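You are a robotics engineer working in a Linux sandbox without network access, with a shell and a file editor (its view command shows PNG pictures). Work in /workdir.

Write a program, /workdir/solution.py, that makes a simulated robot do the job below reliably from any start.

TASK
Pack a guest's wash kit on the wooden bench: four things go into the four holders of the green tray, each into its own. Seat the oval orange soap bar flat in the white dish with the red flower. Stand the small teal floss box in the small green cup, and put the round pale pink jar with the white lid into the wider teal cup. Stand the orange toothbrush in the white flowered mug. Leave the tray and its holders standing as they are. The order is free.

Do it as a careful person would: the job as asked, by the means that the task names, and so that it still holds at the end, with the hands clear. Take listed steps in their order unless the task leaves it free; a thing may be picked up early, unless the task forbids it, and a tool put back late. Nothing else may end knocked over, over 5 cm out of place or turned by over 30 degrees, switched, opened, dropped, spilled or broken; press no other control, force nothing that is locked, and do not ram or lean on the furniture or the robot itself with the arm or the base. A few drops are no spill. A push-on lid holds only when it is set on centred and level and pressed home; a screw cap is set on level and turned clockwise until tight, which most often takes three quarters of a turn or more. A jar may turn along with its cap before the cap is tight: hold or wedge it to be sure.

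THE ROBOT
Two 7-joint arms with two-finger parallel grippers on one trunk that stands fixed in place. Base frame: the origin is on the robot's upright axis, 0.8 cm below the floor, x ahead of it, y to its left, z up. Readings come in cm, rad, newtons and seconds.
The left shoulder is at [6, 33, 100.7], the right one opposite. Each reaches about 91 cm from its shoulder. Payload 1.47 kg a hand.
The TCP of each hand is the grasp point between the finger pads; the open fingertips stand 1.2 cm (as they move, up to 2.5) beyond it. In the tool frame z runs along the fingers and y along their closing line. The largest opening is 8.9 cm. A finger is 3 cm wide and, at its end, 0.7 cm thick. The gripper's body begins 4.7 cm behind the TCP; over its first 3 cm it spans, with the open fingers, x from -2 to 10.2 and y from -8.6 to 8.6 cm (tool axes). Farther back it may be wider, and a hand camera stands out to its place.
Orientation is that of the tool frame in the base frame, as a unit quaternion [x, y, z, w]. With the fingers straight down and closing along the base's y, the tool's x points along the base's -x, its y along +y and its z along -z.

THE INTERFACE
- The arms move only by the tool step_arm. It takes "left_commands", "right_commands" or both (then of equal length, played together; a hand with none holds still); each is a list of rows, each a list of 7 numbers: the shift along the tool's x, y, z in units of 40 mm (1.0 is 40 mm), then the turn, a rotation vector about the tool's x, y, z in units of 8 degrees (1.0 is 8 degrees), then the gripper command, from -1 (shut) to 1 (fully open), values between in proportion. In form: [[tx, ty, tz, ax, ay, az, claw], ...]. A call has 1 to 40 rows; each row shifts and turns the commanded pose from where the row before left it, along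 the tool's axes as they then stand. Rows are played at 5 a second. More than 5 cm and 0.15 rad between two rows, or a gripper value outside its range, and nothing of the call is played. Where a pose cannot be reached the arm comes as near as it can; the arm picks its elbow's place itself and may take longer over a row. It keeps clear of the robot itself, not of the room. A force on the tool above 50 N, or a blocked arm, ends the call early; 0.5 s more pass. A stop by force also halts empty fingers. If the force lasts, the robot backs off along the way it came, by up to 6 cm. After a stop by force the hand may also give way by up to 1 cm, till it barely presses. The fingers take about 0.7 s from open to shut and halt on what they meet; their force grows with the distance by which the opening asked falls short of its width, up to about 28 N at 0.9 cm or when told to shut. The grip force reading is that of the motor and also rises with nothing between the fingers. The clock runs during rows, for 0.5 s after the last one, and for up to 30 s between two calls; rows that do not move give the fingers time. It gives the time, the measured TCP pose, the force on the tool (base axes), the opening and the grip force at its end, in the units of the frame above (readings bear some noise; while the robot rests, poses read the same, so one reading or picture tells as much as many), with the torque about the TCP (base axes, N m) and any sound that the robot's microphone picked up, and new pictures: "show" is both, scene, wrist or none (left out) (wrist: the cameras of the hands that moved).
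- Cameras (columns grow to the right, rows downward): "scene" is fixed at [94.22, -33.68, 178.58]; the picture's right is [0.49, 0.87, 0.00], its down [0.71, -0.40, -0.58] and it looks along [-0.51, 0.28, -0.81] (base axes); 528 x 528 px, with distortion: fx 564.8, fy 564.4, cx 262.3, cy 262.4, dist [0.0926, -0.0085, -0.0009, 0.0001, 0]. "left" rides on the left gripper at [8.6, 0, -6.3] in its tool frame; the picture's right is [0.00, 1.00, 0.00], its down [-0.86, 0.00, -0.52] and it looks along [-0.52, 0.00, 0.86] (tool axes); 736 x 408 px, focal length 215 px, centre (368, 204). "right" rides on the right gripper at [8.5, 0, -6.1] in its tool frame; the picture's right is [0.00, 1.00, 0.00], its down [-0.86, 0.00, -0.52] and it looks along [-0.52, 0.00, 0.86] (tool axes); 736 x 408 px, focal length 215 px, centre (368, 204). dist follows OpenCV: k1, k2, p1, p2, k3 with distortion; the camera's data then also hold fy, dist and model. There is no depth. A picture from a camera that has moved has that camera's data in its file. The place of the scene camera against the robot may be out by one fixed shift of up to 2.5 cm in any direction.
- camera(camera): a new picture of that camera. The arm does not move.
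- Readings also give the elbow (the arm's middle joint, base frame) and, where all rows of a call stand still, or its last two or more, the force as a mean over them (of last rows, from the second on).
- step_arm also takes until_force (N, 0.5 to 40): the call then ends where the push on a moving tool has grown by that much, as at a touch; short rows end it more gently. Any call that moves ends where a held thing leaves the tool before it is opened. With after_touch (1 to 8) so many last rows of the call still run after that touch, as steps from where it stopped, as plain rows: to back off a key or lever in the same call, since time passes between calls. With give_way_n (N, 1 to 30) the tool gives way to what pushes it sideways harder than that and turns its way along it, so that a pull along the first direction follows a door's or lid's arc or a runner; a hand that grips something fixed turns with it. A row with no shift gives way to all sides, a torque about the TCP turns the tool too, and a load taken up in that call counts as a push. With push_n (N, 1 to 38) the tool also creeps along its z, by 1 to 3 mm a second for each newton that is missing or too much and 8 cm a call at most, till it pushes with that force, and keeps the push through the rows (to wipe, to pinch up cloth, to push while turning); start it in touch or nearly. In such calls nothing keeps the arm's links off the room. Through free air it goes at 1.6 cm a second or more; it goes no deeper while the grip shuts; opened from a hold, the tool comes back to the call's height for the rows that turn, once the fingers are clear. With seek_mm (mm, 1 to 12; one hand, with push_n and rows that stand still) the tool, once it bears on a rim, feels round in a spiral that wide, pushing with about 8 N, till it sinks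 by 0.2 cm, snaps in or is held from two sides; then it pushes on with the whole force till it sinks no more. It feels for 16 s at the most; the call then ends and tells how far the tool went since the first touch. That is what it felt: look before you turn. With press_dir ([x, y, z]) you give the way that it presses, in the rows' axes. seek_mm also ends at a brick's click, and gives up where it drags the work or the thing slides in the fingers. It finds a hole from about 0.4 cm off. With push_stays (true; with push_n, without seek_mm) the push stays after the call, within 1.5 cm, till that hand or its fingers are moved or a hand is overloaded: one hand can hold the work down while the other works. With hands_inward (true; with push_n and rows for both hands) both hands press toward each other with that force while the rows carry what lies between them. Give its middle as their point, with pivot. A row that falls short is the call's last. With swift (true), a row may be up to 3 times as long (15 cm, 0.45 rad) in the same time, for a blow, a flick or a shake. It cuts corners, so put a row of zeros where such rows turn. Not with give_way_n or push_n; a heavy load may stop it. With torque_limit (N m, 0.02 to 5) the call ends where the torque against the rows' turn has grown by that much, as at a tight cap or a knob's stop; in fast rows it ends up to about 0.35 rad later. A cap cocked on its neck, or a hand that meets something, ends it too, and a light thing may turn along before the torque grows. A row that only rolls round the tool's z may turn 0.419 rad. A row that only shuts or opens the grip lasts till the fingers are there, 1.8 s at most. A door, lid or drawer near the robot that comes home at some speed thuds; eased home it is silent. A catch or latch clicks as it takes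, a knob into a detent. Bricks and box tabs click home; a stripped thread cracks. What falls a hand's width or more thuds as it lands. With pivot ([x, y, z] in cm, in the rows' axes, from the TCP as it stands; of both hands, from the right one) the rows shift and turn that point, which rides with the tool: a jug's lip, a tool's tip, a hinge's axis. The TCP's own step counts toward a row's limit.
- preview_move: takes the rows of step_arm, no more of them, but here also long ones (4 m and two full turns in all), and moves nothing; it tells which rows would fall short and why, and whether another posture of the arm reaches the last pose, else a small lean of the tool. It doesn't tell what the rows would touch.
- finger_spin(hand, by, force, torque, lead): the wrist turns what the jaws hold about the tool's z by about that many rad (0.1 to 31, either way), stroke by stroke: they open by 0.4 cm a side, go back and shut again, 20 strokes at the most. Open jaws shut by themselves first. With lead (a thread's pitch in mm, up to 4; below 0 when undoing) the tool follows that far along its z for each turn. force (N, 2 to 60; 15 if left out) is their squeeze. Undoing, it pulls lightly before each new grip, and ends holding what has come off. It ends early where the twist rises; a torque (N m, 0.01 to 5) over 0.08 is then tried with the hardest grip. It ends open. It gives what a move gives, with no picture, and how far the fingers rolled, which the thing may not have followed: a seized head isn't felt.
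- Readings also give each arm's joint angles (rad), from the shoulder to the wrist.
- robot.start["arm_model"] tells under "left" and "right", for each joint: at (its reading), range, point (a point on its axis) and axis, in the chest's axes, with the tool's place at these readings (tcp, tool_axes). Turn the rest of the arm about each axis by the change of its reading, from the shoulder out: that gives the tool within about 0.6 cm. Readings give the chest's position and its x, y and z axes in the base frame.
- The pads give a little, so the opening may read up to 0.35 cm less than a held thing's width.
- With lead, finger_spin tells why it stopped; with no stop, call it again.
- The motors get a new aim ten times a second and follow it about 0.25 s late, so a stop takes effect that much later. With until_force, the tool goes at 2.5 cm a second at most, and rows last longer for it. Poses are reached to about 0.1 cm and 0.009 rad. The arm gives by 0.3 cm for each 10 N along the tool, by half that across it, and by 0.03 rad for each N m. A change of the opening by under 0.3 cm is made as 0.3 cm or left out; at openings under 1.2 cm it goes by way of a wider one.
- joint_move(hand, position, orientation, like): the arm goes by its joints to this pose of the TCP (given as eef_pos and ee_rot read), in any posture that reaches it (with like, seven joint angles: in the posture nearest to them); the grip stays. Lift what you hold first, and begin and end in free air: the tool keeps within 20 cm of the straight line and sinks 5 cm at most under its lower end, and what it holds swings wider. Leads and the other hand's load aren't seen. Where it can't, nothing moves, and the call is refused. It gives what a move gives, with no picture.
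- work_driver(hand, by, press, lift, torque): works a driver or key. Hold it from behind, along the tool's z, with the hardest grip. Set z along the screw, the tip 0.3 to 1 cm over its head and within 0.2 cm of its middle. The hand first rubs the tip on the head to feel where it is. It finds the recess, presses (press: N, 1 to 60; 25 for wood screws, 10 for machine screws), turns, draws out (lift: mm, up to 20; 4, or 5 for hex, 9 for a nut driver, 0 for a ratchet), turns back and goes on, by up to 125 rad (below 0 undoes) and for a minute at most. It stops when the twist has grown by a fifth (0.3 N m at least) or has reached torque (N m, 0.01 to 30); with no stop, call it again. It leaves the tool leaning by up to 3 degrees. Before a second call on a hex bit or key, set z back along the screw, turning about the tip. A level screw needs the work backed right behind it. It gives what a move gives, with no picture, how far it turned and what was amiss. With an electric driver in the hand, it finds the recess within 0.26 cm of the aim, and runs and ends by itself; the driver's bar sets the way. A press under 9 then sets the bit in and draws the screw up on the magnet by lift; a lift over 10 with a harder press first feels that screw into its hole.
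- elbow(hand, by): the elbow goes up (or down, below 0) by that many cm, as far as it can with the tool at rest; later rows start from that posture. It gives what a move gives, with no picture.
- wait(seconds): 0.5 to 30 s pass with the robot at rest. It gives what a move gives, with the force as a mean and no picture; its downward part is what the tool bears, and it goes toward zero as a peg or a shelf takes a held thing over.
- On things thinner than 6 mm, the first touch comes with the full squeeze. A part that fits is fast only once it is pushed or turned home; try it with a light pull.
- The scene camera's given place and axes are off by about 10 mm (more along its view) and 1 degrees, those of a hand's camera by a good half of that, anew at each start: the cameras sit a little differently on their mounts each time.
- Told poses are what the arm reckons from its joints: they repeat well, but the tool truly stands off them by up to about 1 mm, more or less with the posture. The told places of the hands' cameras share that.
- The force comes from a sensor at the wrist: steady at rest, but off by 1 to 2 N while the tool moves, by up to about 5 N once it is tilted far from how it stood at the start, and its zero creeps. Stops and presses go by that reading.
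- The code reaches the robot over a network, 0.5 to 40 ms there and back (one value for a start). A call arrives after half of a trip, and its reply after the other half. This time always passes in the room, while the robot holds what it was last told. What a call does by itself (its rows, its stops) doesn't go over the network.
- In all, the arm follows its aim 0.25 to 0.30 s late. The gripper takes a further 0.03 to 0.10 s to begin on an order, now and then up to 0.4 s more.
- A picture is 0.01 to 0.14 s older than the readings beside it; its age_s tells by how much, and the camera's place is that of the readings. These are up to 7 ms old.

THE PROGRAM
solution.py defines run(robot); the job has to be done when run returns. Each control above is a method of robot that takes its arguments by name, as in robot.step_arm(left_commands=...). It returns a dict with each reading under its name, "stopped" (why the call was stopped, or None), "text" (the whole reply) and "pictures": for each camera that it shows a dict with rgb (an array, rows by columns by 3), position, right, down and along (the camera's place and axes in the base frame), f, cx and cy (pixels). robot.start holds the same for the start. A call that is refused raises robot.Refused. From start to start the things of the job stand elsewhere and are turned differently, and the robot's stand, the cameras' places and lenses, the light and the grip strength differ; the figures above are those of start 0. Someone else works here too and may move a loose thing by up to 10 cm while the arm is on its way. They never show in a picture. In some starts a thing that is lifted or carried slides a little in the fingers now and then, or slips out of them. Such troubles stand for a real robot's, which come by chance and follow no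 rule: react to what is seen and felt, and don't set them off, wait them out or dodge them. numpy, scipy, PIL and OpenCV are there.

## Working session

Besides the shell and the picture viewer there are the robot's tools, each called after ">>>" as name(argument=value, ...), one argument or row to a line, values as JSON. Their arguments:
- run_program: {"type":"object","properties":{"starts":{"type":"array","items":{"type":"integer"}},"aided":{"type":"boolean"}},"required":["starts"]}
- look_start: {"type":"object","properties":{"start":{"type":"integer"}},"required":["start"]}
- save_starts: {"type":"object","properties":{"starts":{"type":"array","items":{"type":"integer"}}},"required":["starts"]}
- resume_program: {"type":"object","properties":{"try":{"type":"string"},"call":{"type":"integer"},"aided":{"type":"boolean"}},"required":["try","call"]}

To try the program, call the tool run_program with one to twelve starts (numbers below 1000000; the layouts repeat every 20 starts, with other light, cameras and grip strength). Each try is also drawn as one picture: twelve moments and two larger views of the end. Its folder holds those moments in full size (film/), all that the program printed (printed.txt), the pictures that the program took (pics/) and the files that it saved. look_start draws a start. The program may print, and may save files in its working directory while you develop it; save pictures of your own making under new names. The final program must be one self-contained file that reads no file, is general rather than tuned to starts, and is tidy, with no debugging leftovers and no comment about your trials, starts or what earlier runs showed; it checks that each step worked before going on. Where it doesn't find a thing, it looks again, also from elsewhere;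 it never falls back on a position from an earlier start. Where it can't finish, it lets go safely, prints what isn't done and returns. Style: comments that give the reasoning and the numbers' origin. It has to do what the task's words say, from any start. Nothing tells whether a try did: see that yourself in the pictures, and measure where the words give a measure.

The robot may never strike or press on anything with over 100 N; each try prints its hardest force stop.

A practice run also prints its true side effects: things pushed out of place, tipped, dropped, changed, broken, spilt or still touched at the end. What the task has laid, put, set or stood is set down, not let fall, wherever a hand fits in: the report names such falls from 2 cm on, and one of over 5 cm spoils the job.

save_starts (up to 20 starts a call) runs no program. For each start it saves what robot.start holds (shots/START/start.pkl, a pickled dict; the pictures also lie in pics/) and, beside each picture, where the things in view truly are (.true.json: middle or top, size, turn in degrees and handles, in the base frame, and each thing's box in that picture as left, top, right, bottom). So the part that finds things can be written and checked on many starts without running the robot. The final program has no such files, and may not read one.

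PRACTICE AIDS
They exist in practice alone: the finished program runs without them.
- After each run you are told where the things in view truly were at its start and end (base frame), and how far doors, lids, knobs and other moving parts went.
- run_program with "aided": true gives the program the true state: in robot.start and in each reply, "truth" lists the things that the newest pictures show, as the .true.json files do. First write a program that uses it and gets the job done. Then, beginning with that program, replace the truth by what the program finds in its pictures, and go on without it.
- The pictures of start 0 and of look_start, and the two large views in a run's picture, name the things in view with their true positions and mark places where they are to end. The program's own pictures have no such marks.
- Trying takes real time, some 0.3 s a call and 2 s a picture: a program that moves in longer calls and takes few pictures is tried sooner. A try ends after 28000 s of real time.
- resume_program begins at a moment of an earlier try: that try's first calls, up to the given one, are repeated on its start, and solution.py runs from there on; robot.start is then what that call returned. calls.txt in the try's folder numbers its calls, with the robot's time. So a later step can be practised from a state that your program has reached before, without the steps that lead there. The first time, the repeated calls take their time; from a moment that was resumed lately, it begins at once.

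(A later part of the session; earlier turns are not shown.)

View /workdir/view/a.png

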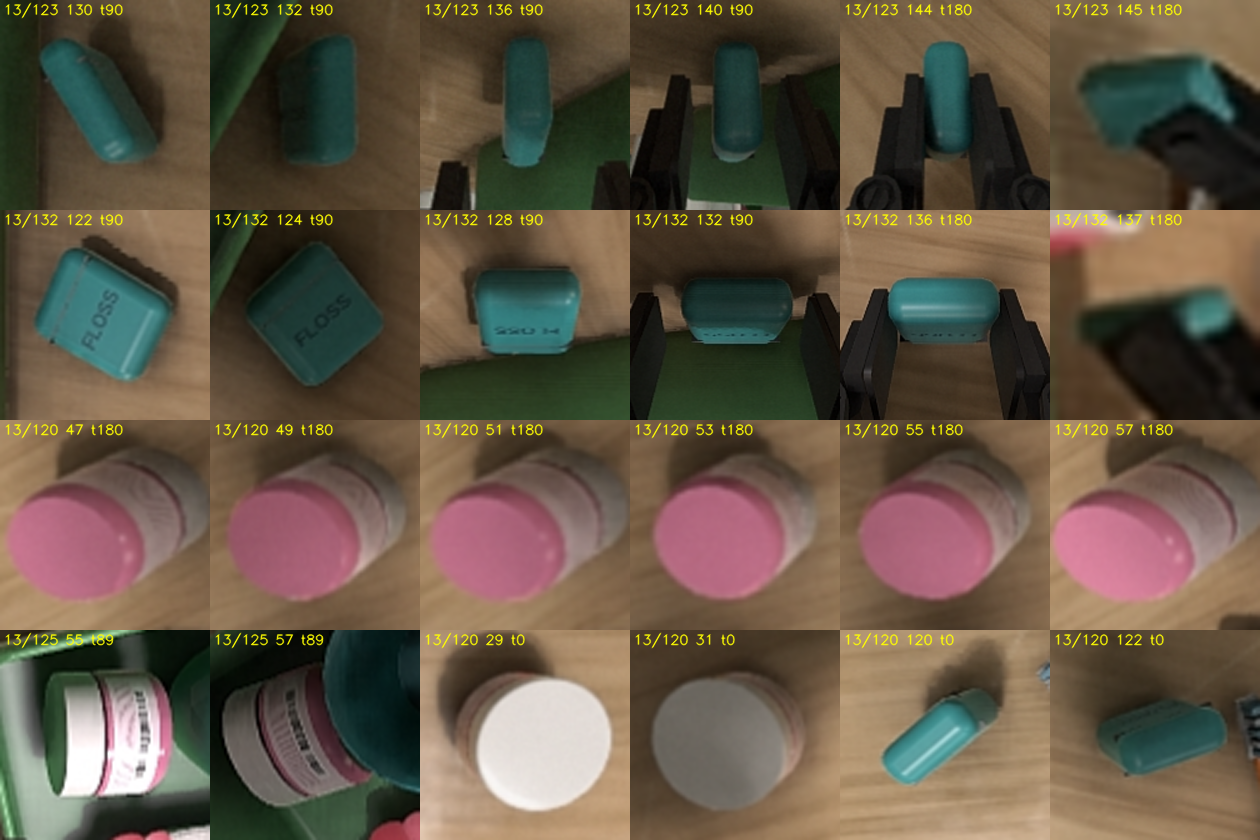

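```bash
cd /workdir && wc -l src/*.py dev/*.py && cat src/a_head.py src/b_shapes.py
```

```text
   113 src/a_head.py
   114 src/b_shapes.py
   387 src/c_vision.py
   143 src/d_arm.py
   213 src/e_plan.py
   417 src/f_task.py
   111 dev/aided1.py
    51 dev/base0.py
     5 dev/build.py
    17 dev/cl.py
    27 dev/col.py
    19 dev/drop.py
    40 dev/ev.py
    15 dev/ev2.py
    36 dev/ev3.py
    23 dev/fing.py
    18 dev/lg.py
    30 dev/mc.py
    13 dev/mont.py
    30 dev/plan_ev.py
    20 dev/probe.py
    22 dev/replay.py
    24 dev/rim.py
    27 dev/rv.py
    12 dev/slips.py
    19 dev/sm.py
    85 dev/trace.py
    67 dev/vis0.py
  2098 total
"""Pack a wash kit: soap, floss box, jar and toothbrush go into their holders.

Outline
  1. Both hand cameras survey the bench. The wood grain calibrates their mounts
     and gives the bench's height.
  2. The tray, the holders and the four things are measured by fitting their
     known outlines to several pictures at once.
  3. For each thing a grip is chosen that the arm reaches, and that keeps the
     hand clear, both where the thing lies and at its holder.
  4. The thing is looked at again before the grip, in the hand and in the
     holder. If it has moved, slid or fallen, the step is planned anew.

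Lengths are in cm, angles in degrees unless they are joint angles or rotation
vectors, and poses are 4 x 4 matrices in the base frame.
"""
import itertools
from collections import namedtuple

import cv2
import numpy as np
from scipy import ndimage
from scipy.optimize import least_squares
from scipy.spatial import cKDTree
from scipy.spatial.transform import Rotation

UP = np.array([0.0, 0.0, 1.0])


class Setback(Exception):
    """A step did not work out; the caller looks again and plans anew."""


class DeadEnd(Setback):
    """Trying the same again at once would not help."""


# ---------------------------------------------------------------- geometry

def pose(position=(0, 0, 0), axes=np.eye(3)):
    result = np.eye(4)
    result[:3, :3], result[:3, 3] = axes, position
    return result


def turn(axis, degrees):
    return pose(axes=Rotation.from_euler(axis, degrees, degrees=True).as_matrix())


def twist(six):
    """The pose made of a shift and a rotation vector."""
    return pose(six[:3], cv2.Rodrigues(np.array(six[3:], float))[0])


def inverse(frame):
    return pose(-frame[:3, :3].T @ frame[:3, 3], frame[:3, :3].T)


def apply(frame, points):
    return np.asarray(points, float) @ frame[:3, :3].T + frame[:3, 3]


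def raised(frame, height):
    return pose(UP * height) @ frame


def unit(vectors):
    return vectors / np.maximum(np.linalg.norm(vectors, axis=-1, keepdims=True), 1e-9)


def heading(vector):
    return np.degrees(np.arctan2(vector[1], vector[0]))


def angle_between(a, b):
    return np.degrees(np.arccos(np.clip(unit(a) @ unit(b), -1, 1)))


def wrapped(degrees):
    return (degrees + 180) % 360 - 180


def distance(a, b):
    return np.linalg.norm(a[:3, 3] - b[:3, 3])


def cheapest(options):
    """The option, a tuple that begins with its cost, that costs least."""
    return min(options, key=lambda option: option[0])


def best_of(options):
    """The option, a tuple that begins with its score, that scores most."""
    return max(options, key=lambda option: option[0])


def pointing_down(yaw, tilt=0.0):
    """Tool axes with the camera's side toward yaw, the fingers leant that way by tilt."""
    return turn("z", yaw) @ turn("x", 180) @ turn("y", tilt)


def ring(a, b, z, power=2.0, count=48):
    """Points round a level ellipse; a power over 2 makes it squarer."""
    t = np.linspace(0, 2 * np.pi, count, endpoint=False)
    radius = (np.abs(np.cos(t)) ** power + np.abs(np.sin(t)) ** power) ** (-1 / power)
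    return np.column_stack([a * radius * np.cos(t), b * radius * np.sin(t), np.full(count, z)])


def lattice(*axes):
    return np.stack(np.meshgrid(*axes, indexing="ij"), -1).astype(float)


def corners(*spans):
    return lattice(*spans).reshape(-1, 3)


# ---------------------------------------------------------------- the hand

FULL_OPENING = 8.9
CAMERA = np.array([8.6, 0.0, -6.3])      # in the tool frame, near enough for aiming


def fingertip_reach(opening):
    """How far the fingertips stand beyond the TCP: 1.2 when open, 2.5 at most.

    The fingers swing on 5.5 cm links, which hang straight at an opening of 1.8.
    """
    return np.sqrt(5.5 ** 2 - ((opening - 1.8) / 2) ** 2) - 3.0


def hand_boxes(opening):
    """The hand's +y half as boxes (x, y and z spans) in the tool frame.

    The figures are the robot's stated ones, filled in from rectified pictures.
    """
    half, tip = opening / 2, fingertip_reach(opening)
    return np.array([
        [(-1.5, 1.5), (half, half + 0.75), (tip - 4, tip)],               # finger
        [(-1.0, 1.0), (half, half + 1.35), (tip - 4, tip - 0.9)],         # its rib
        [(-1.6, 1.6), (half - 0.3, half + 2.2), (tip - 5.2, tip - 4)],    # knuckle
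        [(-1.6, 1.6), (half - 3.0, half + 4.2), (-8, tip - 5.2)],         # links
        [(-2.3, 2.3), (-5.3, 5.3), (-8, -4.7)],                           # palm
        [(-5.5, 3.8), (-6.0, 6.0), (-16, -8)],                            # motor
        [(6.5, 10.3), (-1.4, 1.4), (-9, -4.7)],                           # camera
        [(3.0, 9.0), (-0.7, 0.7), (-13, -7)],                             # its stalk
        [(-4.0, 4.0), (-4.0, 4.0), (-29, -16)],                           # wrist
    ])


# ---------------------------------------------------------------- the wash kit
# Sizes are those of the things themselves. Heights count from the bench.

class Holder:
    def __init__(self, name, colour, half_axes, rim, floor):
        self.name, self.colour, self.half_axes = name, colour, half_axes
        self.rim, self.floor = rim, floor

    def outline(self, height, grow=0.0, count=48):
        a, b = self.half_axes
        return ring(a + grow, b + grow, height, 24 if self is TRAY else 2, count)

    def surrounds(self, local, grow=0.0):
        """Whether points in the holder's frame lie within its rim, seen from above."""
        scaled = local[..., :2] / (np.array(self.half_axes) + grow)
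        return np.linalg.norm(scaled, np.inf if self is TRAY else 2, axis=-1) < 1

    def wall(self):
        """Points on its wall, closer round it than a finger is thick."""
        count = int(8 * sum(self.half_axes))
        return np.vstack([self.outline(height, 0, count) for height in np.arange(self.rim, 1, -1.5)])


TRAY = Holder("green tray", "green", (9.9, 12.9), 6.0, 0.4)
DISH = Holder("flowered dish", "pale", (7.0, 4.6), 2.7, 1.0)
GREEN_CUP = Holder("green cup", "green", (3.05, 3.05), 6.45, 0.9)
TEAL_CUP = Holder("teal cup", "teal", (3.45, 3.45), 7.45, 0.9)
MUG = Holder("flowered mug", "pale", (3.3, 3.3), 10.95, 1.0)
BARE_SPOT = Holder("bench", "wood", (0, 0), 0.0, 0.0)       # where a thing is set down to be gripped anew
CUPS = (GREEN_CUP, TEAL_CUP, MUG)


class Shape:
    """Convex parts, each a point cloud with a colour, about the shape's middle."""

    def __init__(self, name, parts, rests=(np.eye(4),)):
        self.name, self.parts = name, parts
        self.rests = rests                # the ways it can lie on a level top
        self.points = np.vstack([points for points, _ in parts])
        self.box = np.column_stack([self.points.min(0), self.points.max(0)])
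        self.filling = corners(*[np.linspace(low, high, int(high - low) + 2) for low, high in self.box])

    def resting(self, axes, x, y, level):
        """The pose with these axes whose lowest point is at level."""
        return pose((x, y, level - (self.points @ axes[2, :3]).min()), axes[:3, :3])


def stacked(power, *layers):
    return np.vstack([ring(a, b, z, power) for a, b, z in layers])


def rounded_box(half_sizes, radius):
    ball = unit(corners(*[(-1, -0.4, 0, 0.4, 1)] * 3))
    inner = corners(*[(radius - half, half - radius) for half in half_sizes])
    return np.vstack([corner + radius * ball[(ball * corner >= 0).all(1)] for corner in inner])


def rod(*stations):
    """A piece of the toothbrush's stem, from (x, radius) pairs."""
    return np.vstack([ring(r, r, x, count=12)[:, [2, 0, 1]] for x, r in stations])


SOAP = Shape("soap bar",
             [(stacked(2.6, (2.35, 1.25, -1.5), (3.2, 1.98, -0.2), (3.2, 1.98, 0.2), (2.35, 1.25, 1.5)), "orange")],
             [np.eye(4), turn("x", 90)])
FLOSS = Shape("floss box", [(rounded_box((2.1, 0.9, 2.4), 0.6), "teal")],
              [np.eye(4), turn("x", 90), turn("y", 90)])
JAR = Shape("jar", [(stacked(2, (2.5, 2.5, -2.05), (2.6, 2.6, 0.65), (2.6, 2.6, 2.05)), "pale")],
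            [np.eye(4), turn("y", 90)])
# x runs from the butt to the head. The stem's white middle is left out.
BRUSH = Shape("toothbrush",
              [(rod((-9.45, 0.35), (-8.5, 0.5), (-3.8, 0.58)), "orange"),
               (rod((1.25, 0.48), (6.4, 0.3)), "orange"),
               (np.vstack([corners((6.4, 9.4), (-0.58, 0.58), (-0.3, 0.1)), corners((6.6, 9.1), (-0.45, 0.45), [1.05])]), "pale")])
STEM = Shape("stem", BRUSH.parts[:2])       # looks the same however the brush is rolled
TRAY_SHAPE = Shape("tray", [(np.vstack([TRAY.outline(-3, -0.3), TRAY.outline(3)]), "green")])
DISH_SHAPE = Shape("dish", [(stacked(2, (5.0, 3.0, -1.1), (7.05, 4.6, 1.1)), "pale")])

HOLDER_OF = {JAR: TEAL_CUP, SOAP: DISH, FLOSS: GREEN_CUP, BRUSH: MUG}
```

```bash
cd /workdir && cat src/c_vision.py
```

```text
# ---------------------------------------------------------------- pictures

# Colours are told by log(R/G) and log(G/B), which shade leaves alone. These are
# the bench's in neutral light; each camera's cast is taken out against them.
WOOD = np.array([0.19, 0.28])


def ramp(values, none, full):
    return np.clip((values - none) / (full - none), 0, 1)


# How well a pixel matches a colour, from 0 to 1. The ramps lie between the
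# clusters of wood, orange (0.45, 0.65), green (-0.5, 0.5), teal (-0.7, 0.05),
# yellow (0.3, 1) and white or pink (0 to 0.3, 0.05). v is the log brightness.
COLOURS = {
    "orange": lambda a, b, v: ramp(a + b, 0.58, 0.85) * ramp(a - 0.33 * b, 0, 0.08) * ramp(b, 0.1, 0.25),
    "green": lambda a, b, v: ramp(a, 0.02, -0.25) * ramp(b, 0.12, 0.25),
    "teal": lambda a, b, v: ramp(a, 0.05, -0.3) * ramp(b, 0.32, 0.22) * ramp(b, -0.22, -0.1),
    "pale": lambda a, b, v: ramp(b, 0.25, 0.13) * ramp(a, -0.35, -0.18) * ramp(v, 3.4, 3.9),
    "wood": lambda a, b, v: (ramp(np.abs(a - 0.68 * b), 0.08, 0.04) * ramp(a + b, 0.26, 0.36)
                             * ramp(a + b, 0.8, 0.68) * ramp(v, 3.2, 3.5)),
}


def sample(image, pixels):
    """Bilinear values at an array of (column, row) pairs; 0 outside the image."""
    flat = pixels.reshape(-1, 2).astype(np.float32)
    table = np.resize(flat, (len(flat) // 1000 + 1, 1000, 2))
    values = cv2.remap(image, table, None, cv2.INTER_LINEAR)
    return values.reshape(-1, *image.shape[2:])[:len(flat)].reshape(*pixels.shape[:-1], *image.shape[2:])


class View:
    """A picture and its camera. mount (the camera's offset from its told pose)
    and cast are arrays shared with that camera's other views."""

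    def __init__(self, picture, mount=np.zeros(6), cast=np.zeros(2), tool=None, opening=None):
        axes = np.column_stack([picture[key] for key in ("right", "down", "along")])
        self.told = pose(picture["position"], Rotation.from_matrix(axes).as_matrix())
        self.mount, self.cast, self.tool = mount, cast, tool
        self.focal = picture["f"]
        self.centre = np.array([picture["cx"], picture["cy"]]) - 0.5
        self.radial = picture["dist"][0] if "dist" in picture else 0.0
        self.rgb = cv2.GaussianBlur(np.asarray(picture["rgb"], np.uint8), (0, 0), 0.7)
        self.maps = {}
        self.open = np.full(self.rgb.shape[:2], 255, np.uint8)     # 0 on the hand itself
        if tool is not None:
            for box, side in itertools.product(hand_boxes(opening)[:5], (1, -1)):
                self.paint(self.open, apply(tool, corners(*box) * (1, side, 1)), 0)
            self.open = cv2.erode(self.open, np.ones((5, 5)))

    @property
    def frame(self):
        return self.told @ twist(self.mount)

    def project(self, points):
        local = apply(inverse(self.frame), points)
        flat = local[..., :2] / np.maximum(local[..., 2:], 0.1)
        if self.radial:
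            flat = flat * (1 + self.radial * (flat ** 2).sum(-1, keepdims=True))
        return np.clip(self.centre + self.focal * flat, -1e4, 1e4)

    def on_level(self, pixels, level):
        frame = self.frame
        rays = np.column_stack([(pixels - self.centre) / self.focal, np.ones(len(pixels))]) @ frame[:3, :3].T
        return frame[:3, 3] + rays * (level - frame[2, 3]) / rays[:, 2:]

    def paint(self, image, points, value):
        cv2.fillConvexPoly(image, cv2.convexHull(np.int32(np.round(self.project(points)))), value)

    def shows(self, pixels):
        return sample(self.open, pixels) > 250

    def chroma(self):
        red, green, blue = cv2.split(np.log(self.rgb.astype(np.float32) + 4))
        return red - green, green - blue, np.maximum(red, green)

    def match(self, colour, pixels):
        key = (colour, *self.cast)
        if key not in self.maps:
            a, b, v = self.chroma()
            self.maps[key] = np.uint8(255 * COLOURS[colour](a - self.cast[0], b - self.cast[1], v))
        return sample(self.maps[key], pixels) / 255


def balance_colours(views):
    """Find a camera's cast from the commonest brownish colour, which is the bench's."""
    found = []
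    for view in views:
        a, b, v = view.chroma()
        brown = (np.abs(a - WOOD[0]) < 0.15) & (np.abs(b - WOOD[1]) < 0.16) & (v > 4)
        found.append(np.column_stack([a[brown], b[brown]]))
    views[0].cast[:] = np.median(np.vstack(found), axis=0) - WOOD


def grain_map(view, grid):
    """The wood grain as seen from straight above, and where there is wood."""
    pixels = view.project(grid)
    sharp = np.linalg.norm(grid - view.frame[:3, 3], axis=-1) < 50
    wood = np.uint8((view.match("wood", pixels) > 0.3) & view.shows(pixels) & sharp)
    wood = np.float32(cv2.erode(cv2.medianBlur(wood, 5), np.ones((5, 5))))
    grain = sample(view.chroma()[2], pixels)
    grain -= cv2.GaussianBlur(grain * wood, (0, 0), 4) / (cv2.GaussianBlur(wood, (0, 0), 4) + 1e-6)
    return cv2.GaussianBlur(np.clip(grain * wood, -0.08, 0.08), (0, 0), 1), wood


def grain_matches(first, second, search, half=24):
    """Yield cell, shift and weight matrix of each patch found in both grain maps.

    The weights follow the match's sharpness, which is low along the grain.
    """
    wide = half + search
    shared = cv2.blur(first[1] * second[1], (2 * half + 1,) * 2) > 0.7
    for row, column in wide + half * np.argwhere(shared[wide:-wide:half, wide:-wide:half]):
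        scores = cv2.matchTemplate(second[0][row - wide:row + wide + 1, column - wide:column + wide + 1],
                                   first[0][row - half:row + half + 1, column - half:column + half + 1],
                                   cv2.TM_CCOEFF_NORMED)
        i, j = np.unravel_index(scores.argmax(), scores.shape)
        if scores[i, j] < 0.55 or not (0 < i < 2 * search and 0 < j < 2 * search):
            continue
        s = scores[i - 1:i + 2, j - 1:j + 2]
        slope = np.array([s[2, 1] - s[0, 1], s[1, 2] - s[1, 0]]) / 2
        mixed = (s[0, 0] + s[2, 2] - s[0, 2] - s[2, 0]) / 4
        bend = -np.array([[s[2, 1] + s[0, 1] - 2 * s[1, 1], mixed], [mixed, s[1, 2] + s[1, 0] - 2 * s[1, 1]]])
        if np.linalg.eigvalsh(bend)[0] > 0.002:
            shift = np.array([i, j]) - search + np.linalg.solve(bend, slope)
            yield (row, column), shift, np.linalg.cholesky(bend / np.trace(bend))


def calibrate(views, middle):
    """Set one camera's mount so that its views of the grain agree; give the bench's height.

    middle is a rough point on the bench. The first round allows for 4 cm of error.
    """
    mount, level = views[0].mount, middle[2]
    for cell, search, noise in ((0.2, 20, 0.4), (0.125, 8, 0.1), (0.125, 4, 0.05)):
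        grid = lattice(middle[0] + np.arange(-25, 35, cell), middle[1] + np.arange(-45, 45, cell), [level])[:, :, 0]
        maps = [(view, grain_map(view, grid)) for view in views]
        pairs = []
        for (one, first), (other, second) in itertools.combinations(maps, 2):
            found = [(grid[at], grid[at] + (*shift * cell, 0), weight)
                     for at, shift, weight in grain_matches(first, second, search)]
            if found:
                here, there, weights = map(np.array, zip(*found))
                pairs.append((one, one.project(here), other, other.project(there), weights / noise))
        if sum(len(pair[1]) for pair in pairs) < 30:
            raise Setback("too little of the bench is in view to calibrate a camera")

        def misfit(values):
            mount[:] = values[:6]
            gaps = [np.einsum("ni,nij->nj", (one.on_level(a, values[6]) - other.on_level(b, values[6]))[:, :2], w)
                    for one, a, other, b, w in pairs]
            # The stated spread of the mounts, 0.7 cm and 0.7 degrees, is a weak prior.
            return np.concatenate([np.vstack(gaps).ravel(), values[:3] / 0.7, values[3:6] / 0.012])

        best = least_squares(misfit, [*mount, level], loss="soft_l1" if search > 10 else "cauchy",
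                             x_scale=[1, 1, 1, 0.03, 0.03, 0.03, 1])
        mount[:], level = best.x[:6], best.x[6]
    if np.median(np.abs(best.fun)) * noise > 0.1:
        raise Setback("a camera's views of the bench do not agree")
    return level


# ---------------------------------------------------------------- finding things

# The freedoms of a fit: columns of (shift, rotation vector) in the base frame.
ANY_WAY = np.eye(6)
ON_A_TOP = ANY_WAY[:, [0, 1, 5]]
SHIFTING = ANY_WAY[:, [0, 1]]
UPRIGHT = ANY_WAY[:, [0, 1, 2, 5]]


def hidden(points, eye, walls):
    """Which points a wall of the tray or of a cup hides from the eye."""
    result = np.zeros(len(points), bool)
    for holder, place in walls.items():
        local, top = apply(inverse(place), points), apply(inverse(place), eye)
        share = np.clip((holder.rim - local[:, 2]) / np.maximum(top[2] - local[:, 2], 1e-6), 0, 1)
        ray = local + np.linspace(0, 1, 8)[:, None, None] * share[:, None] * (top - local)
        inside = holder.surrounds(ray)
        result |= inside.any(0) & ~inside.all(0)
    return result


def outline_steps(shape, place, view, walls, window):
    """Look across the shape's outline, as the view would show it, for its colour's edge.

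    Gives, for each visible point of the outline, the strides to that edge, how
    clear the edge is (0 to 1), and how a twist of the shape moves the point.
    A stride is a pixel, but no less than 0.1 cm, for the shapes are no truer than that.
    """
    frame, offsets, result = view.frame, np.arange(-window - 3, window + 4), []
    for points, colour in shape.parts:
        world = apply(place, points)
        flat = view.project(world)
        order = cv2.convexHull(np.float32(flat), returnPoints=False).ravel()
        order = np.append(order, order[0])
        sides = np.diff(flat[order], axis=0)
        run = np.append(0, np.cumsum(np.linalg.norm(sides, axis=1)))
        at = np.interp((np.arange(64) + 0.5) / 64 * run[-1], run, np.arange(len(run)))
        side = np.minimum(at.astype(int), len(sides) - 1)
        edge = world[order[side]] + (at - side)[:, None] * (world[order[side + 1]] - world[order[side]])
        normal = unit(sides[side, ::-1] * (1, -1))
        local = apply(inverse(frame), edge)
        depth = np.maximum(local[:, 2:], 1)
        stride = np.maximum(0.1 * view.focal / depth, 1)
        line = view.project(edge)[:, None] + offsets[:, None] * (stride * normal)[:, None]
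        seen = view.shows(line)
        keep = seen[:, window:window + 7].all(1) & ~hidden(edge, frame[:3, 3], walls)

        # A step is the colour of three pixels inside less that of three outside.
        steps = ndimage.correlate1d(view.match(colour, line), np.array([1, 1, 1, 0, -1, -1, -1]) / 3)
        steps = (steps * ndimage.minimum_filter1d(seen, 7))[:, 3:-3].clip(0)
        ways = offsets[3:-3]
        best = (steps * (1 - 0.4 * np.abs(ways) / window)).argmax(1)
        clarity = steps[np.arange(len(best)), best]
        # Where a blurred colour gives out depends on what lies behind. The sharpest change near it does not.
        colours = np.float32(sample(view.rgb, line))
        change = np.linalg.norm(colours[:, 4:-2] - colours[:, 2:-4], axis=2)
        change = change * np.sqrt(steps) * (np.abs(ways - ways[best, None]) <= 3)
        peak = (change - 0.7 * change.max(1, keepdims=True)).clip(0)
        gap = peak @ ways / (peak.sum(1) + 1e-9)

        pull = np.hstack([normal, -(normal * local[:, :2]).sum(1, keepdims=True) / depth])
        pull = view.focal / depth / stride * pull @ frame[:3, :3].T
        result.append(np.column_stack([gap, clarity, pull, np.cross(edge - place[:3, 3], pull)])[keep])
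    return np.vstack(result)


def agreement(shape, place, views, walls):
    """The share of the visible outline that lies on an edge of the right colour."""
    steps = np.vstack([outline_steps(shape, place, view, walls, 4) for view in views])
    return (ramp(steps[:, 1], 0.1, 0.4) * ramp(np.abs(steps[:, 0]), 3.5, 1.5)).sum() / max(len(steps), 24)


def fit(shape, place, views, walls, freedoms, windows=(12, 12, 8, 8, 5, 5, 3, 3)):
    """Move a shape within its freedoms till its outline matches the views."""
    for window in windows:
        steps = np.vstack([outline_steps(shape, place, view, walls, window) for view in views])
        gap, trust, pull = steps[:, 0], ramp(steps[:, 1], 0.1, 0.7), steps[:, 2:] @ freedoms
        change = np.zeros(freedoms.shape[1])
        for _ in range(4):      # reweighting discounts edges that belong to something else
            weighted = pull.T * trust / (1 + ((gap - pull @ change) / (0.3 * window)) ** 2)
            change = np.linalg.solve(weighted @ pull + 30 * np.eye(len(change)), weighted @ gap)
        motion = twist(freedoms @ change)
        place = pose(place[:3, 3] + motion[:3, 3], motion[:3, :3] @ place[:3, :3])
    return place


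def fits_better(shape, new, old, views):
    """Whether the views clearly favour a new pose over the old one."""
    return agreement(shape, new, views, {}) > max(agreement(shape, old, views, {}) + 0.12, 0.5)


def colour_map(views, colour, grid):
    """The mean match of a colour at points in space, over the views that show them."""
    total, count = 0, 0
    for view in views:
        pixels = view.project(grid)
        seen = view.shows(pixels)
        total, count = total + view.match(colour, pixels) * seen, count + seen
    return np.float32(total / np.maximum(count, 1.5))


def likely_places(shape, views, middle, level, span, count=3, cell=0.4):
    """Rough (score, pose) pairs: where the shape's footprint has its colours and a band round it has not."""
    size = int(np.linalg.norm(shape.points, axis=1).max() / cell) + 8
    found = []
    for rest in shape.rests:
        grid = lattice(middle[0] + np.arange(-span[0], span[0], cell), middle[1] + np.arange(-span[1], span[1], cell),
                       [shape.resting(rest, 0, 0, level)[2, 3]])[:, :, 0]
        maps = {colour: colour_map(views, colour, grid) for colour in {colour for _, colour in shape.parts}}
        turns = [turn("z", yaw) @ rest for yaw in (range(0, 360, 5) if shape is BRUSH else range(-90, 90, 15))]
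        scores = np.ones((len(turns), *grid.shape[:2]), np.float32)
        for score, axes in zip(scores, turns):
            for points, colour in shape.parts:
                foot = np.zeros((2 * size + 1,) * 2, np.float32)
                cells = np.int32(np.round(apply(axes, points)[:, 1::-1] / cell)) + size
                cv2.fillConvexPoly(foot, cv2.convexHull(cells), 1)
                band = cv2.dilate(foot, np.ones((11, 11))) - cv2.dilate(foot, np.ones((3, 3)))
                score *= cv2.filter2D(maps[colour], -1, foot / foot.sum() - band / band.sum()).clip(0.03)
        best = scores.max(0)
        for _ in range(count):
            i, j = np.unravel_index(best.argmax(), best.shape)
            found.append((best[i, j], shape.resting(turns[scores[:, i, j].argmax()], *grid[i, j, :2], level)))
            best[np.linalg.norm(grid - grid[i, j], axis=-1) < 4] = 0
    return sorted(found, key=lambda pair: -pair[0])


def find_rim(cup, views, middle, span):
    """The place of a cup near middle (on the bench), and how clearly its rim shows.

    Lit from above, a rim is a thin bright ring, also where green stands on green.
    """
    brightness = [view.chroma()[2] for view in views]
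    for cell, width in ((0.2, 0.4), (0.04, 0.3)):
        ways = np.arange(-span, span + cell / 2, cell)
        centres = middle + corners(ways, ways, [0])
        total, count = 0, 0
        for view, image in zip(views, brightness):
            inner, rim, outer = (view.project(centres[:, None] + cup.outline(cup.rim, grow, 32))
                                 for grow in (-width, 0, width))
            seen = view.shows(inner) & view.shows(outer)
            ridge = sum(np.tanh(4 * (sample(image, rim) - sample(image, beside))) for beside in (inner, outer)) / 2
            if cell > 0.1:      # colour picks the cup, but would pull the fine search toward its body
                ridge *= view.match(cup.colour, rim)
            total, count = total + (ridge * seen).sum(1), count + seen.sum(1)
        scores = total / np.maximum(count, 16 * len(views))
        middle, span = centres[scores.argmax()], 0.28
    return pose(middle), scores.max()


def streak(view, points, colour):
    """How well rows of points follow a line of that colour which is under 2 cm wide."""
    aside = unit(np.cross(points[..., -1:, :] - points[..., :1, :], points - view.frame[:3, 3]))
    on, left, right = (view.match(colour, view.project(points + way * aside)) for way in (0, 1, -1))
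    return ((on - np.minimum(left, right)) * view.shows(view.project(points))).mean(-1)


def find_seated(shape, views, sites):
    """How well the views confirm that the shape stands on its holder's floor, and its pose there."""
    holder = HOLDER_OF[shape]
    if shape is BRUSH:
        # It spans the mug from floor to rim, which makes it lean by about 25 degrees. Only the
        # neck is well lit, and one of the views may see that end on.
        places = [sites[MUG] @ turn("z", yaw) @ pose((-2.2, 0, MUG.floor)) @ turn("y", lean - 90) @ pose((9.45, 0, 0))
                  for yaw in range(0, 360, 3) for lean in range(21, 29)]
        necks = np.array([apply(place, np.linspace((2.2, 0, 0), (6, 0, 0), 10)) for place in places])
        scores = np.sort([streak(view, necks, "orange") for view in views], axis=0)[-2:].mean(0)
        return scores.max(), places[scores.argmax()]
    guesses = [sites[holder] @ shape.resting(turn("z", yaw), 0, 0, holder.floor) for yaw in range(0, 180, 30)]
    fits = [fit(shape, guess, views, sites, UPRIGHT) for guess in guesses]
    score, place = best_of([(agreement(shape, place, views, sites), place) for place in fits])
    offset = place[:3, 3] - guesses[0][:3, 3]
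    return score * (abs(offset[2]) < 1.0 and np.linalg.norm(offset) < 2.5), place


def find_tray(views):
    """The tray's place on the bench, at whatever height within the arms' reach, or None."""
    guesses = [likely_places(TRAY_SHAPE, views, (60, 0), level, (50, 70), 1, 1.0)[0] for level in range(70, 104, 3)]
    place = fit(TRAY_SHAPE, best_of(guesses)[1], views, {}, UPRIGHT, (25, 25, 20, 20, 15, 15))
    # Uncalibrated cameras disagree by some pixels, so each may confirm it by itself.
    if max(agreement(TRAY_SHAPE, fit(TRAY_SHAPE, place, [view], {}, UPRIGHT), [view], {}) for view in views) > 0.5:
        return raised(place, -TRAY.rim / 2)
    return None


def find_clutter(views, tray, known):
    """Points that fill whatever else stands on the bench, and points of bare bench.

    A point counts as filled if hardly any view sees the bench or the tray through it.
    known holds the point clouds of things that are accounted for; their pixels say nothing.
    """
    grid = lattice(np.arange(-30, 45), np.arange(-80, 80), np.arange(0.5, 14))
    space = apply(tray, grid)
    ground = space[:, :, 0] - UP * 0.5
    bare = colour_map(views, "wood", ground) > 0.6
    boards = cv2.morphologyEx(np.uint8(bare), cv2.MORPH_OPEN, np.ones((5, 5)))
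    _, patches, sizes, _ = cv2.connectedComponentsWithStats(boards)
    boards *= sizes[patches, cv2.CC_STAT_AREA] > 400       # smaller patches are glints on the floor
    cv2.fillConvexPoly(boards, cv2.convexHull(cv2.findNonZero(boards)), 1)
    front = grid[boards > 0, 0, 0].min()
    inland = (cv2.erode(boards, np.ones((5, 5))) > 0) & ~TRAY.surrounds(grid[:, :, 0], 1.5)

    def filled(points):
        clear, count = 0, 0
        for view in views:
            usable, on_tray = view.open.copy(), np.zeros_like(view.open)
            for cloud in known:
                view.paint(usable, cloud, 0)
            view.paint(on_tray, apply(tray, np.vstack([TRAY.outline(0), TRAY.outline(TRAY.rim)])), 1)
            pixels, eye = view.project(points), view.frame[:3, 3]
            beyond = eye + (points - eye) * (tray[2, 3] - eye[2]) / (points[:, 2:] - eye[2])
            seen = ((sample(cv2.erode(usable, np.ones((7, 7))), pixels) > 250) & ~hidden(points, eye, {TRAY: tray})
                    & (apply(inverse(tray), beyond)[:, 0] > front + 1))
            clear, count = clear + seen * np.maximum(view.match("wood", pixels), sample(on_tray, pixels)), count + seen
        return (count >= 3) & (clear < np.minimum(0.25 * count, 1.5))

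    # What stands on a bench leans out little beyond its foot; a jug's handle by 4.5 cm.
    foot = np.zeros(inland.shape, bool)
    foot[inland] = filled(space[inland, 0])
    near = ndimage.distance_transform_edt(~foot)[..., None] <= np.minimum(grid[..., 2] / 2, 4.5)
    solid = near & inland[..., None]
    solid[solid] = filled(space[solid])
    return space[ndimage.binary_propagation(solid & (grid[..., 2] < 1), np.ones((3, 3, 3)), solid)], ground[bare]
```

```bash
cd /workdir && cat src/d_arm.py
```

```text
# ---------------------------------------------------------------- the arms

ROW_TIME = 0.2
ROW_TURN = 7.5          # degrees in a row; the robot refuses more than 8.6
STRETCH = (22, 64.5)    # shoulder to wrist: folded, and just short of straight (29.8 + 35.1)


def tool_at(station):
    """The tool's pose at a station: x, y, z, lean about x and y, yaw."""
    return twist([*station[:3], *np.radians(station[3:5]), 0]) @ pointing_down(station[5])


def spaced(stations, step, degrees):
    """Stations along a path, no farther apart than step and degrees."""
    legs = np.diff(stations, axis=0)
    lengths = np.maximum(np.linalg.norm(legs[:, :3], axis=1) / step,
                         (np.linalg.norm(legs[:, 3:5], axis=1) + np.abs(legs[:, 5])) / degrees)
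    run = np.append(0, np.cumsum(lengths + 1e-6))
    at = np.linspace(0, run[-1], int(run[-1]) + 2)
    return np.column_stack([np.interp(at, run, column) for column in np.transpose(stations)])


class Arm:
    def __init__(self, robot, side):
        self.robot, self.side, self.readings = robot, side, robot.start
        self.sign = 1 if side == "left" else -1
        self.shoulder = np.array([6, 33 * self.sign, 100.7])
        self.mount, self.cast = np.zeros(6), np.zeros(2)
        self.claw = 1.0
        self.load = None        # the shape in the fingers and its pose in the tool frame
        self.slipped = False

    @property
    def tool(self):
        axes = Rotation.from_quat(self.readings[self.side + "_ee_rot"]).as_matrix()
        return pose(self.readings[self.side + "_eef_pos"], axes)

    @property
    def opening(self):
        return self.readings[self.side + "_gripper_width"]

    def station(self, tool):
        """The inverse of tool_at. The last joint is mid-range with the camera turned
        away from the shoulder, so yaw is counted from there and never crosses its stop."""
        lean = unit(np.cross(-UP, tool[:3, 2])) * angle_between(-UP, tool[:3, 2])
        yaw = heading(Rotation.from_rotvec(-lean, degrees=True).apply(tool[:3, 0]))
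        outward = heading(tool[:3, 3] - self.shoulder)
        return np.array([*tool[:3, 3], *lean[:2], outward + wrapped(yaw - outward)])

    def wrist(self, tool):
        """The wrist joint: by the arm's model 24.7 cm behind the TCP and 7.6 off its axis."""
        along = tool[:3, 2]
        out = tool[:3, 3] - 24.7 * along - self.shoulder
        return self.shoulder + out - 7.6 * unit(out - along * (out @ along))

    def stretch(self, tool):
        return np.linalg.norm(self.wrist(tool) - self.shoulder)

    def strain(self, tool):
        """How awkward a pose is: about 1 near a limit of the arm, infinite beyond it."""
        stretch, station = self.stretch(tool), self.station(tool)
        lean = np.linalg.norm(station[3:5])
        roll = abs(station[5] - heading(self.wrist(tool) - self.shoulder))
        if not STRETCH[0] < stretch < STRETCH[1] or roll > 160 or lean > 83:
            return np.inf
        return (2 * ramp(stretch, 60, STRETCH[1]) ** 2 + 2 * ramp(stretch, 32, STRETCH[0]) ** 2
                + (roll / 140) ** 2 + (lean / 70) ** 2 + ramp(tool[1, 3] * self.sign, 0, -20))

    def within_reach(self, tool):
        """The pose shifted level, toward or from the shoulder, till the arm reaches it."""
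        for _ in range(80):
            stretch = self.stretch(tool)
            if STRETCH[0] < stretch < STRETCH[1]:
                break
            outward = unit((tool[:3, 3] - self.shoulder) * (1, 1, 0))
            tool = pose(outward * (0.5 if stretch <= STRETCH[0] else -0.5)) @ tool
        return tool

    def commands(self, stations):
        poses = [self.tool] + [tool_at(station) for station in stations]
        steps = [inverse(before) @ after for before, after in zip(poses, poses[1:])]
        rows = [[*step[:3, 3] / 4, *Rotation.from_matrix(step[:3, :3]).as_rotvec(degrees=True) / 8, self.claw]
                for step in steps]
        return {self.side + "_commands": np.array(rows).tolist()}

    def can_pass(self, tools):
        """Ask the robot, which knows its joints and its own body, about a way through these poses."""
        stations = np.vstack([np.linspace(self.station(before), self.station(after), 6)[1:]
                              for before, after in zip([self.tool, *tools], tools)])
        try:
            reply = self.robot.preview_move(**self.commands(stations))
        except self.robot.Refused:
            return False
        return "would fall short: row" not in reply["text"]

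    def play(self, stations, **options):
        """Run through stations, a row each. Gives whether a force ended the motion."""
        for first in range(0, len(stations), 40):
            self.readings = self.robot.step_arm(**self.commands(stations[first:first + 40]), **options)
            stopped = self.readings["stopped"]
            # The thinnest hold, on the brush's neck, reads 0.8 cm.
            if self.load and (self.opening < 0.3 or "left the tool" in (stopped or "")):
                self.slipped = True
                raise Setback("it slipped from the fingers")
            if stopped:
                return True
        return False

    def move(self, tools, speed=15):
        """Go through free air by way of these poses, at so many cm a second."""
        stations = spaced([self.station(tool) for tool in [self.tool, *tools]], speed * ROW_TIME, ROW_TURN)
        # Averaging over three rows eases the start and the stop; one more row lets the arm settle.
        stations = ndimage.uniform_filter1d(np.pad(stations, ((0, 2), (0, 0)), "edge"), 3, axis=0, mode="nearest")
        if self.play(stations):
            raise Setback("the arm met something on its way")

    def feel(self, tool, speed, force=2.0):
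        """Go straight toward a pose till something pushes back. Gives whether it did."""
        stations = spaced([self.station(self.tool), self.station(tool)], speed * ROW_TIME, ROW_TURN)
        return self.play(stations[1:], until_force=force)

    def set_opening(self, width):
        self.claw, self.load, self.slipped = min(2 * width / FULL_OPENING - 1, 1.0), None, False
        self.readings = self.robot.step_arm(**{self.side + "_commands": [[0] * 6 + [float(self.claw)]]})

    def view(self):
        picture = self.robot.camera(camera=self.side)["pictures"][self.side]
        return View(picture, self.mount, self.cast, self.tool, self.opening)

    def vantage(self, target, height, yaw=0, tilt=15):
        """A pose that shows target to the camera from that height above it; yaw counts
        from straight out. Tilt and place give way as little as the arm's reach demands."""
        options = []
        for leaning in range(-5, 61, 5):
            axes = pointing_down(heading(target - self.shoulder) + yaw, leaning)
            # The middle of what the fingers leave free lies 22 degrees off the tool's axis.
            sight = (axes @ turn("y", -22))[:3, 2]
            wanted = pose(target + sight * height / sight[2]) @ axes @ pose(-CAMERA)
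            tool = self.within_reach(wanted)
            options.append((abs(leaning - tilt) / 10 + distance(tool, wanted) / 2 + self.strain(tool), tool))
        return cheapest(options)[1]
```

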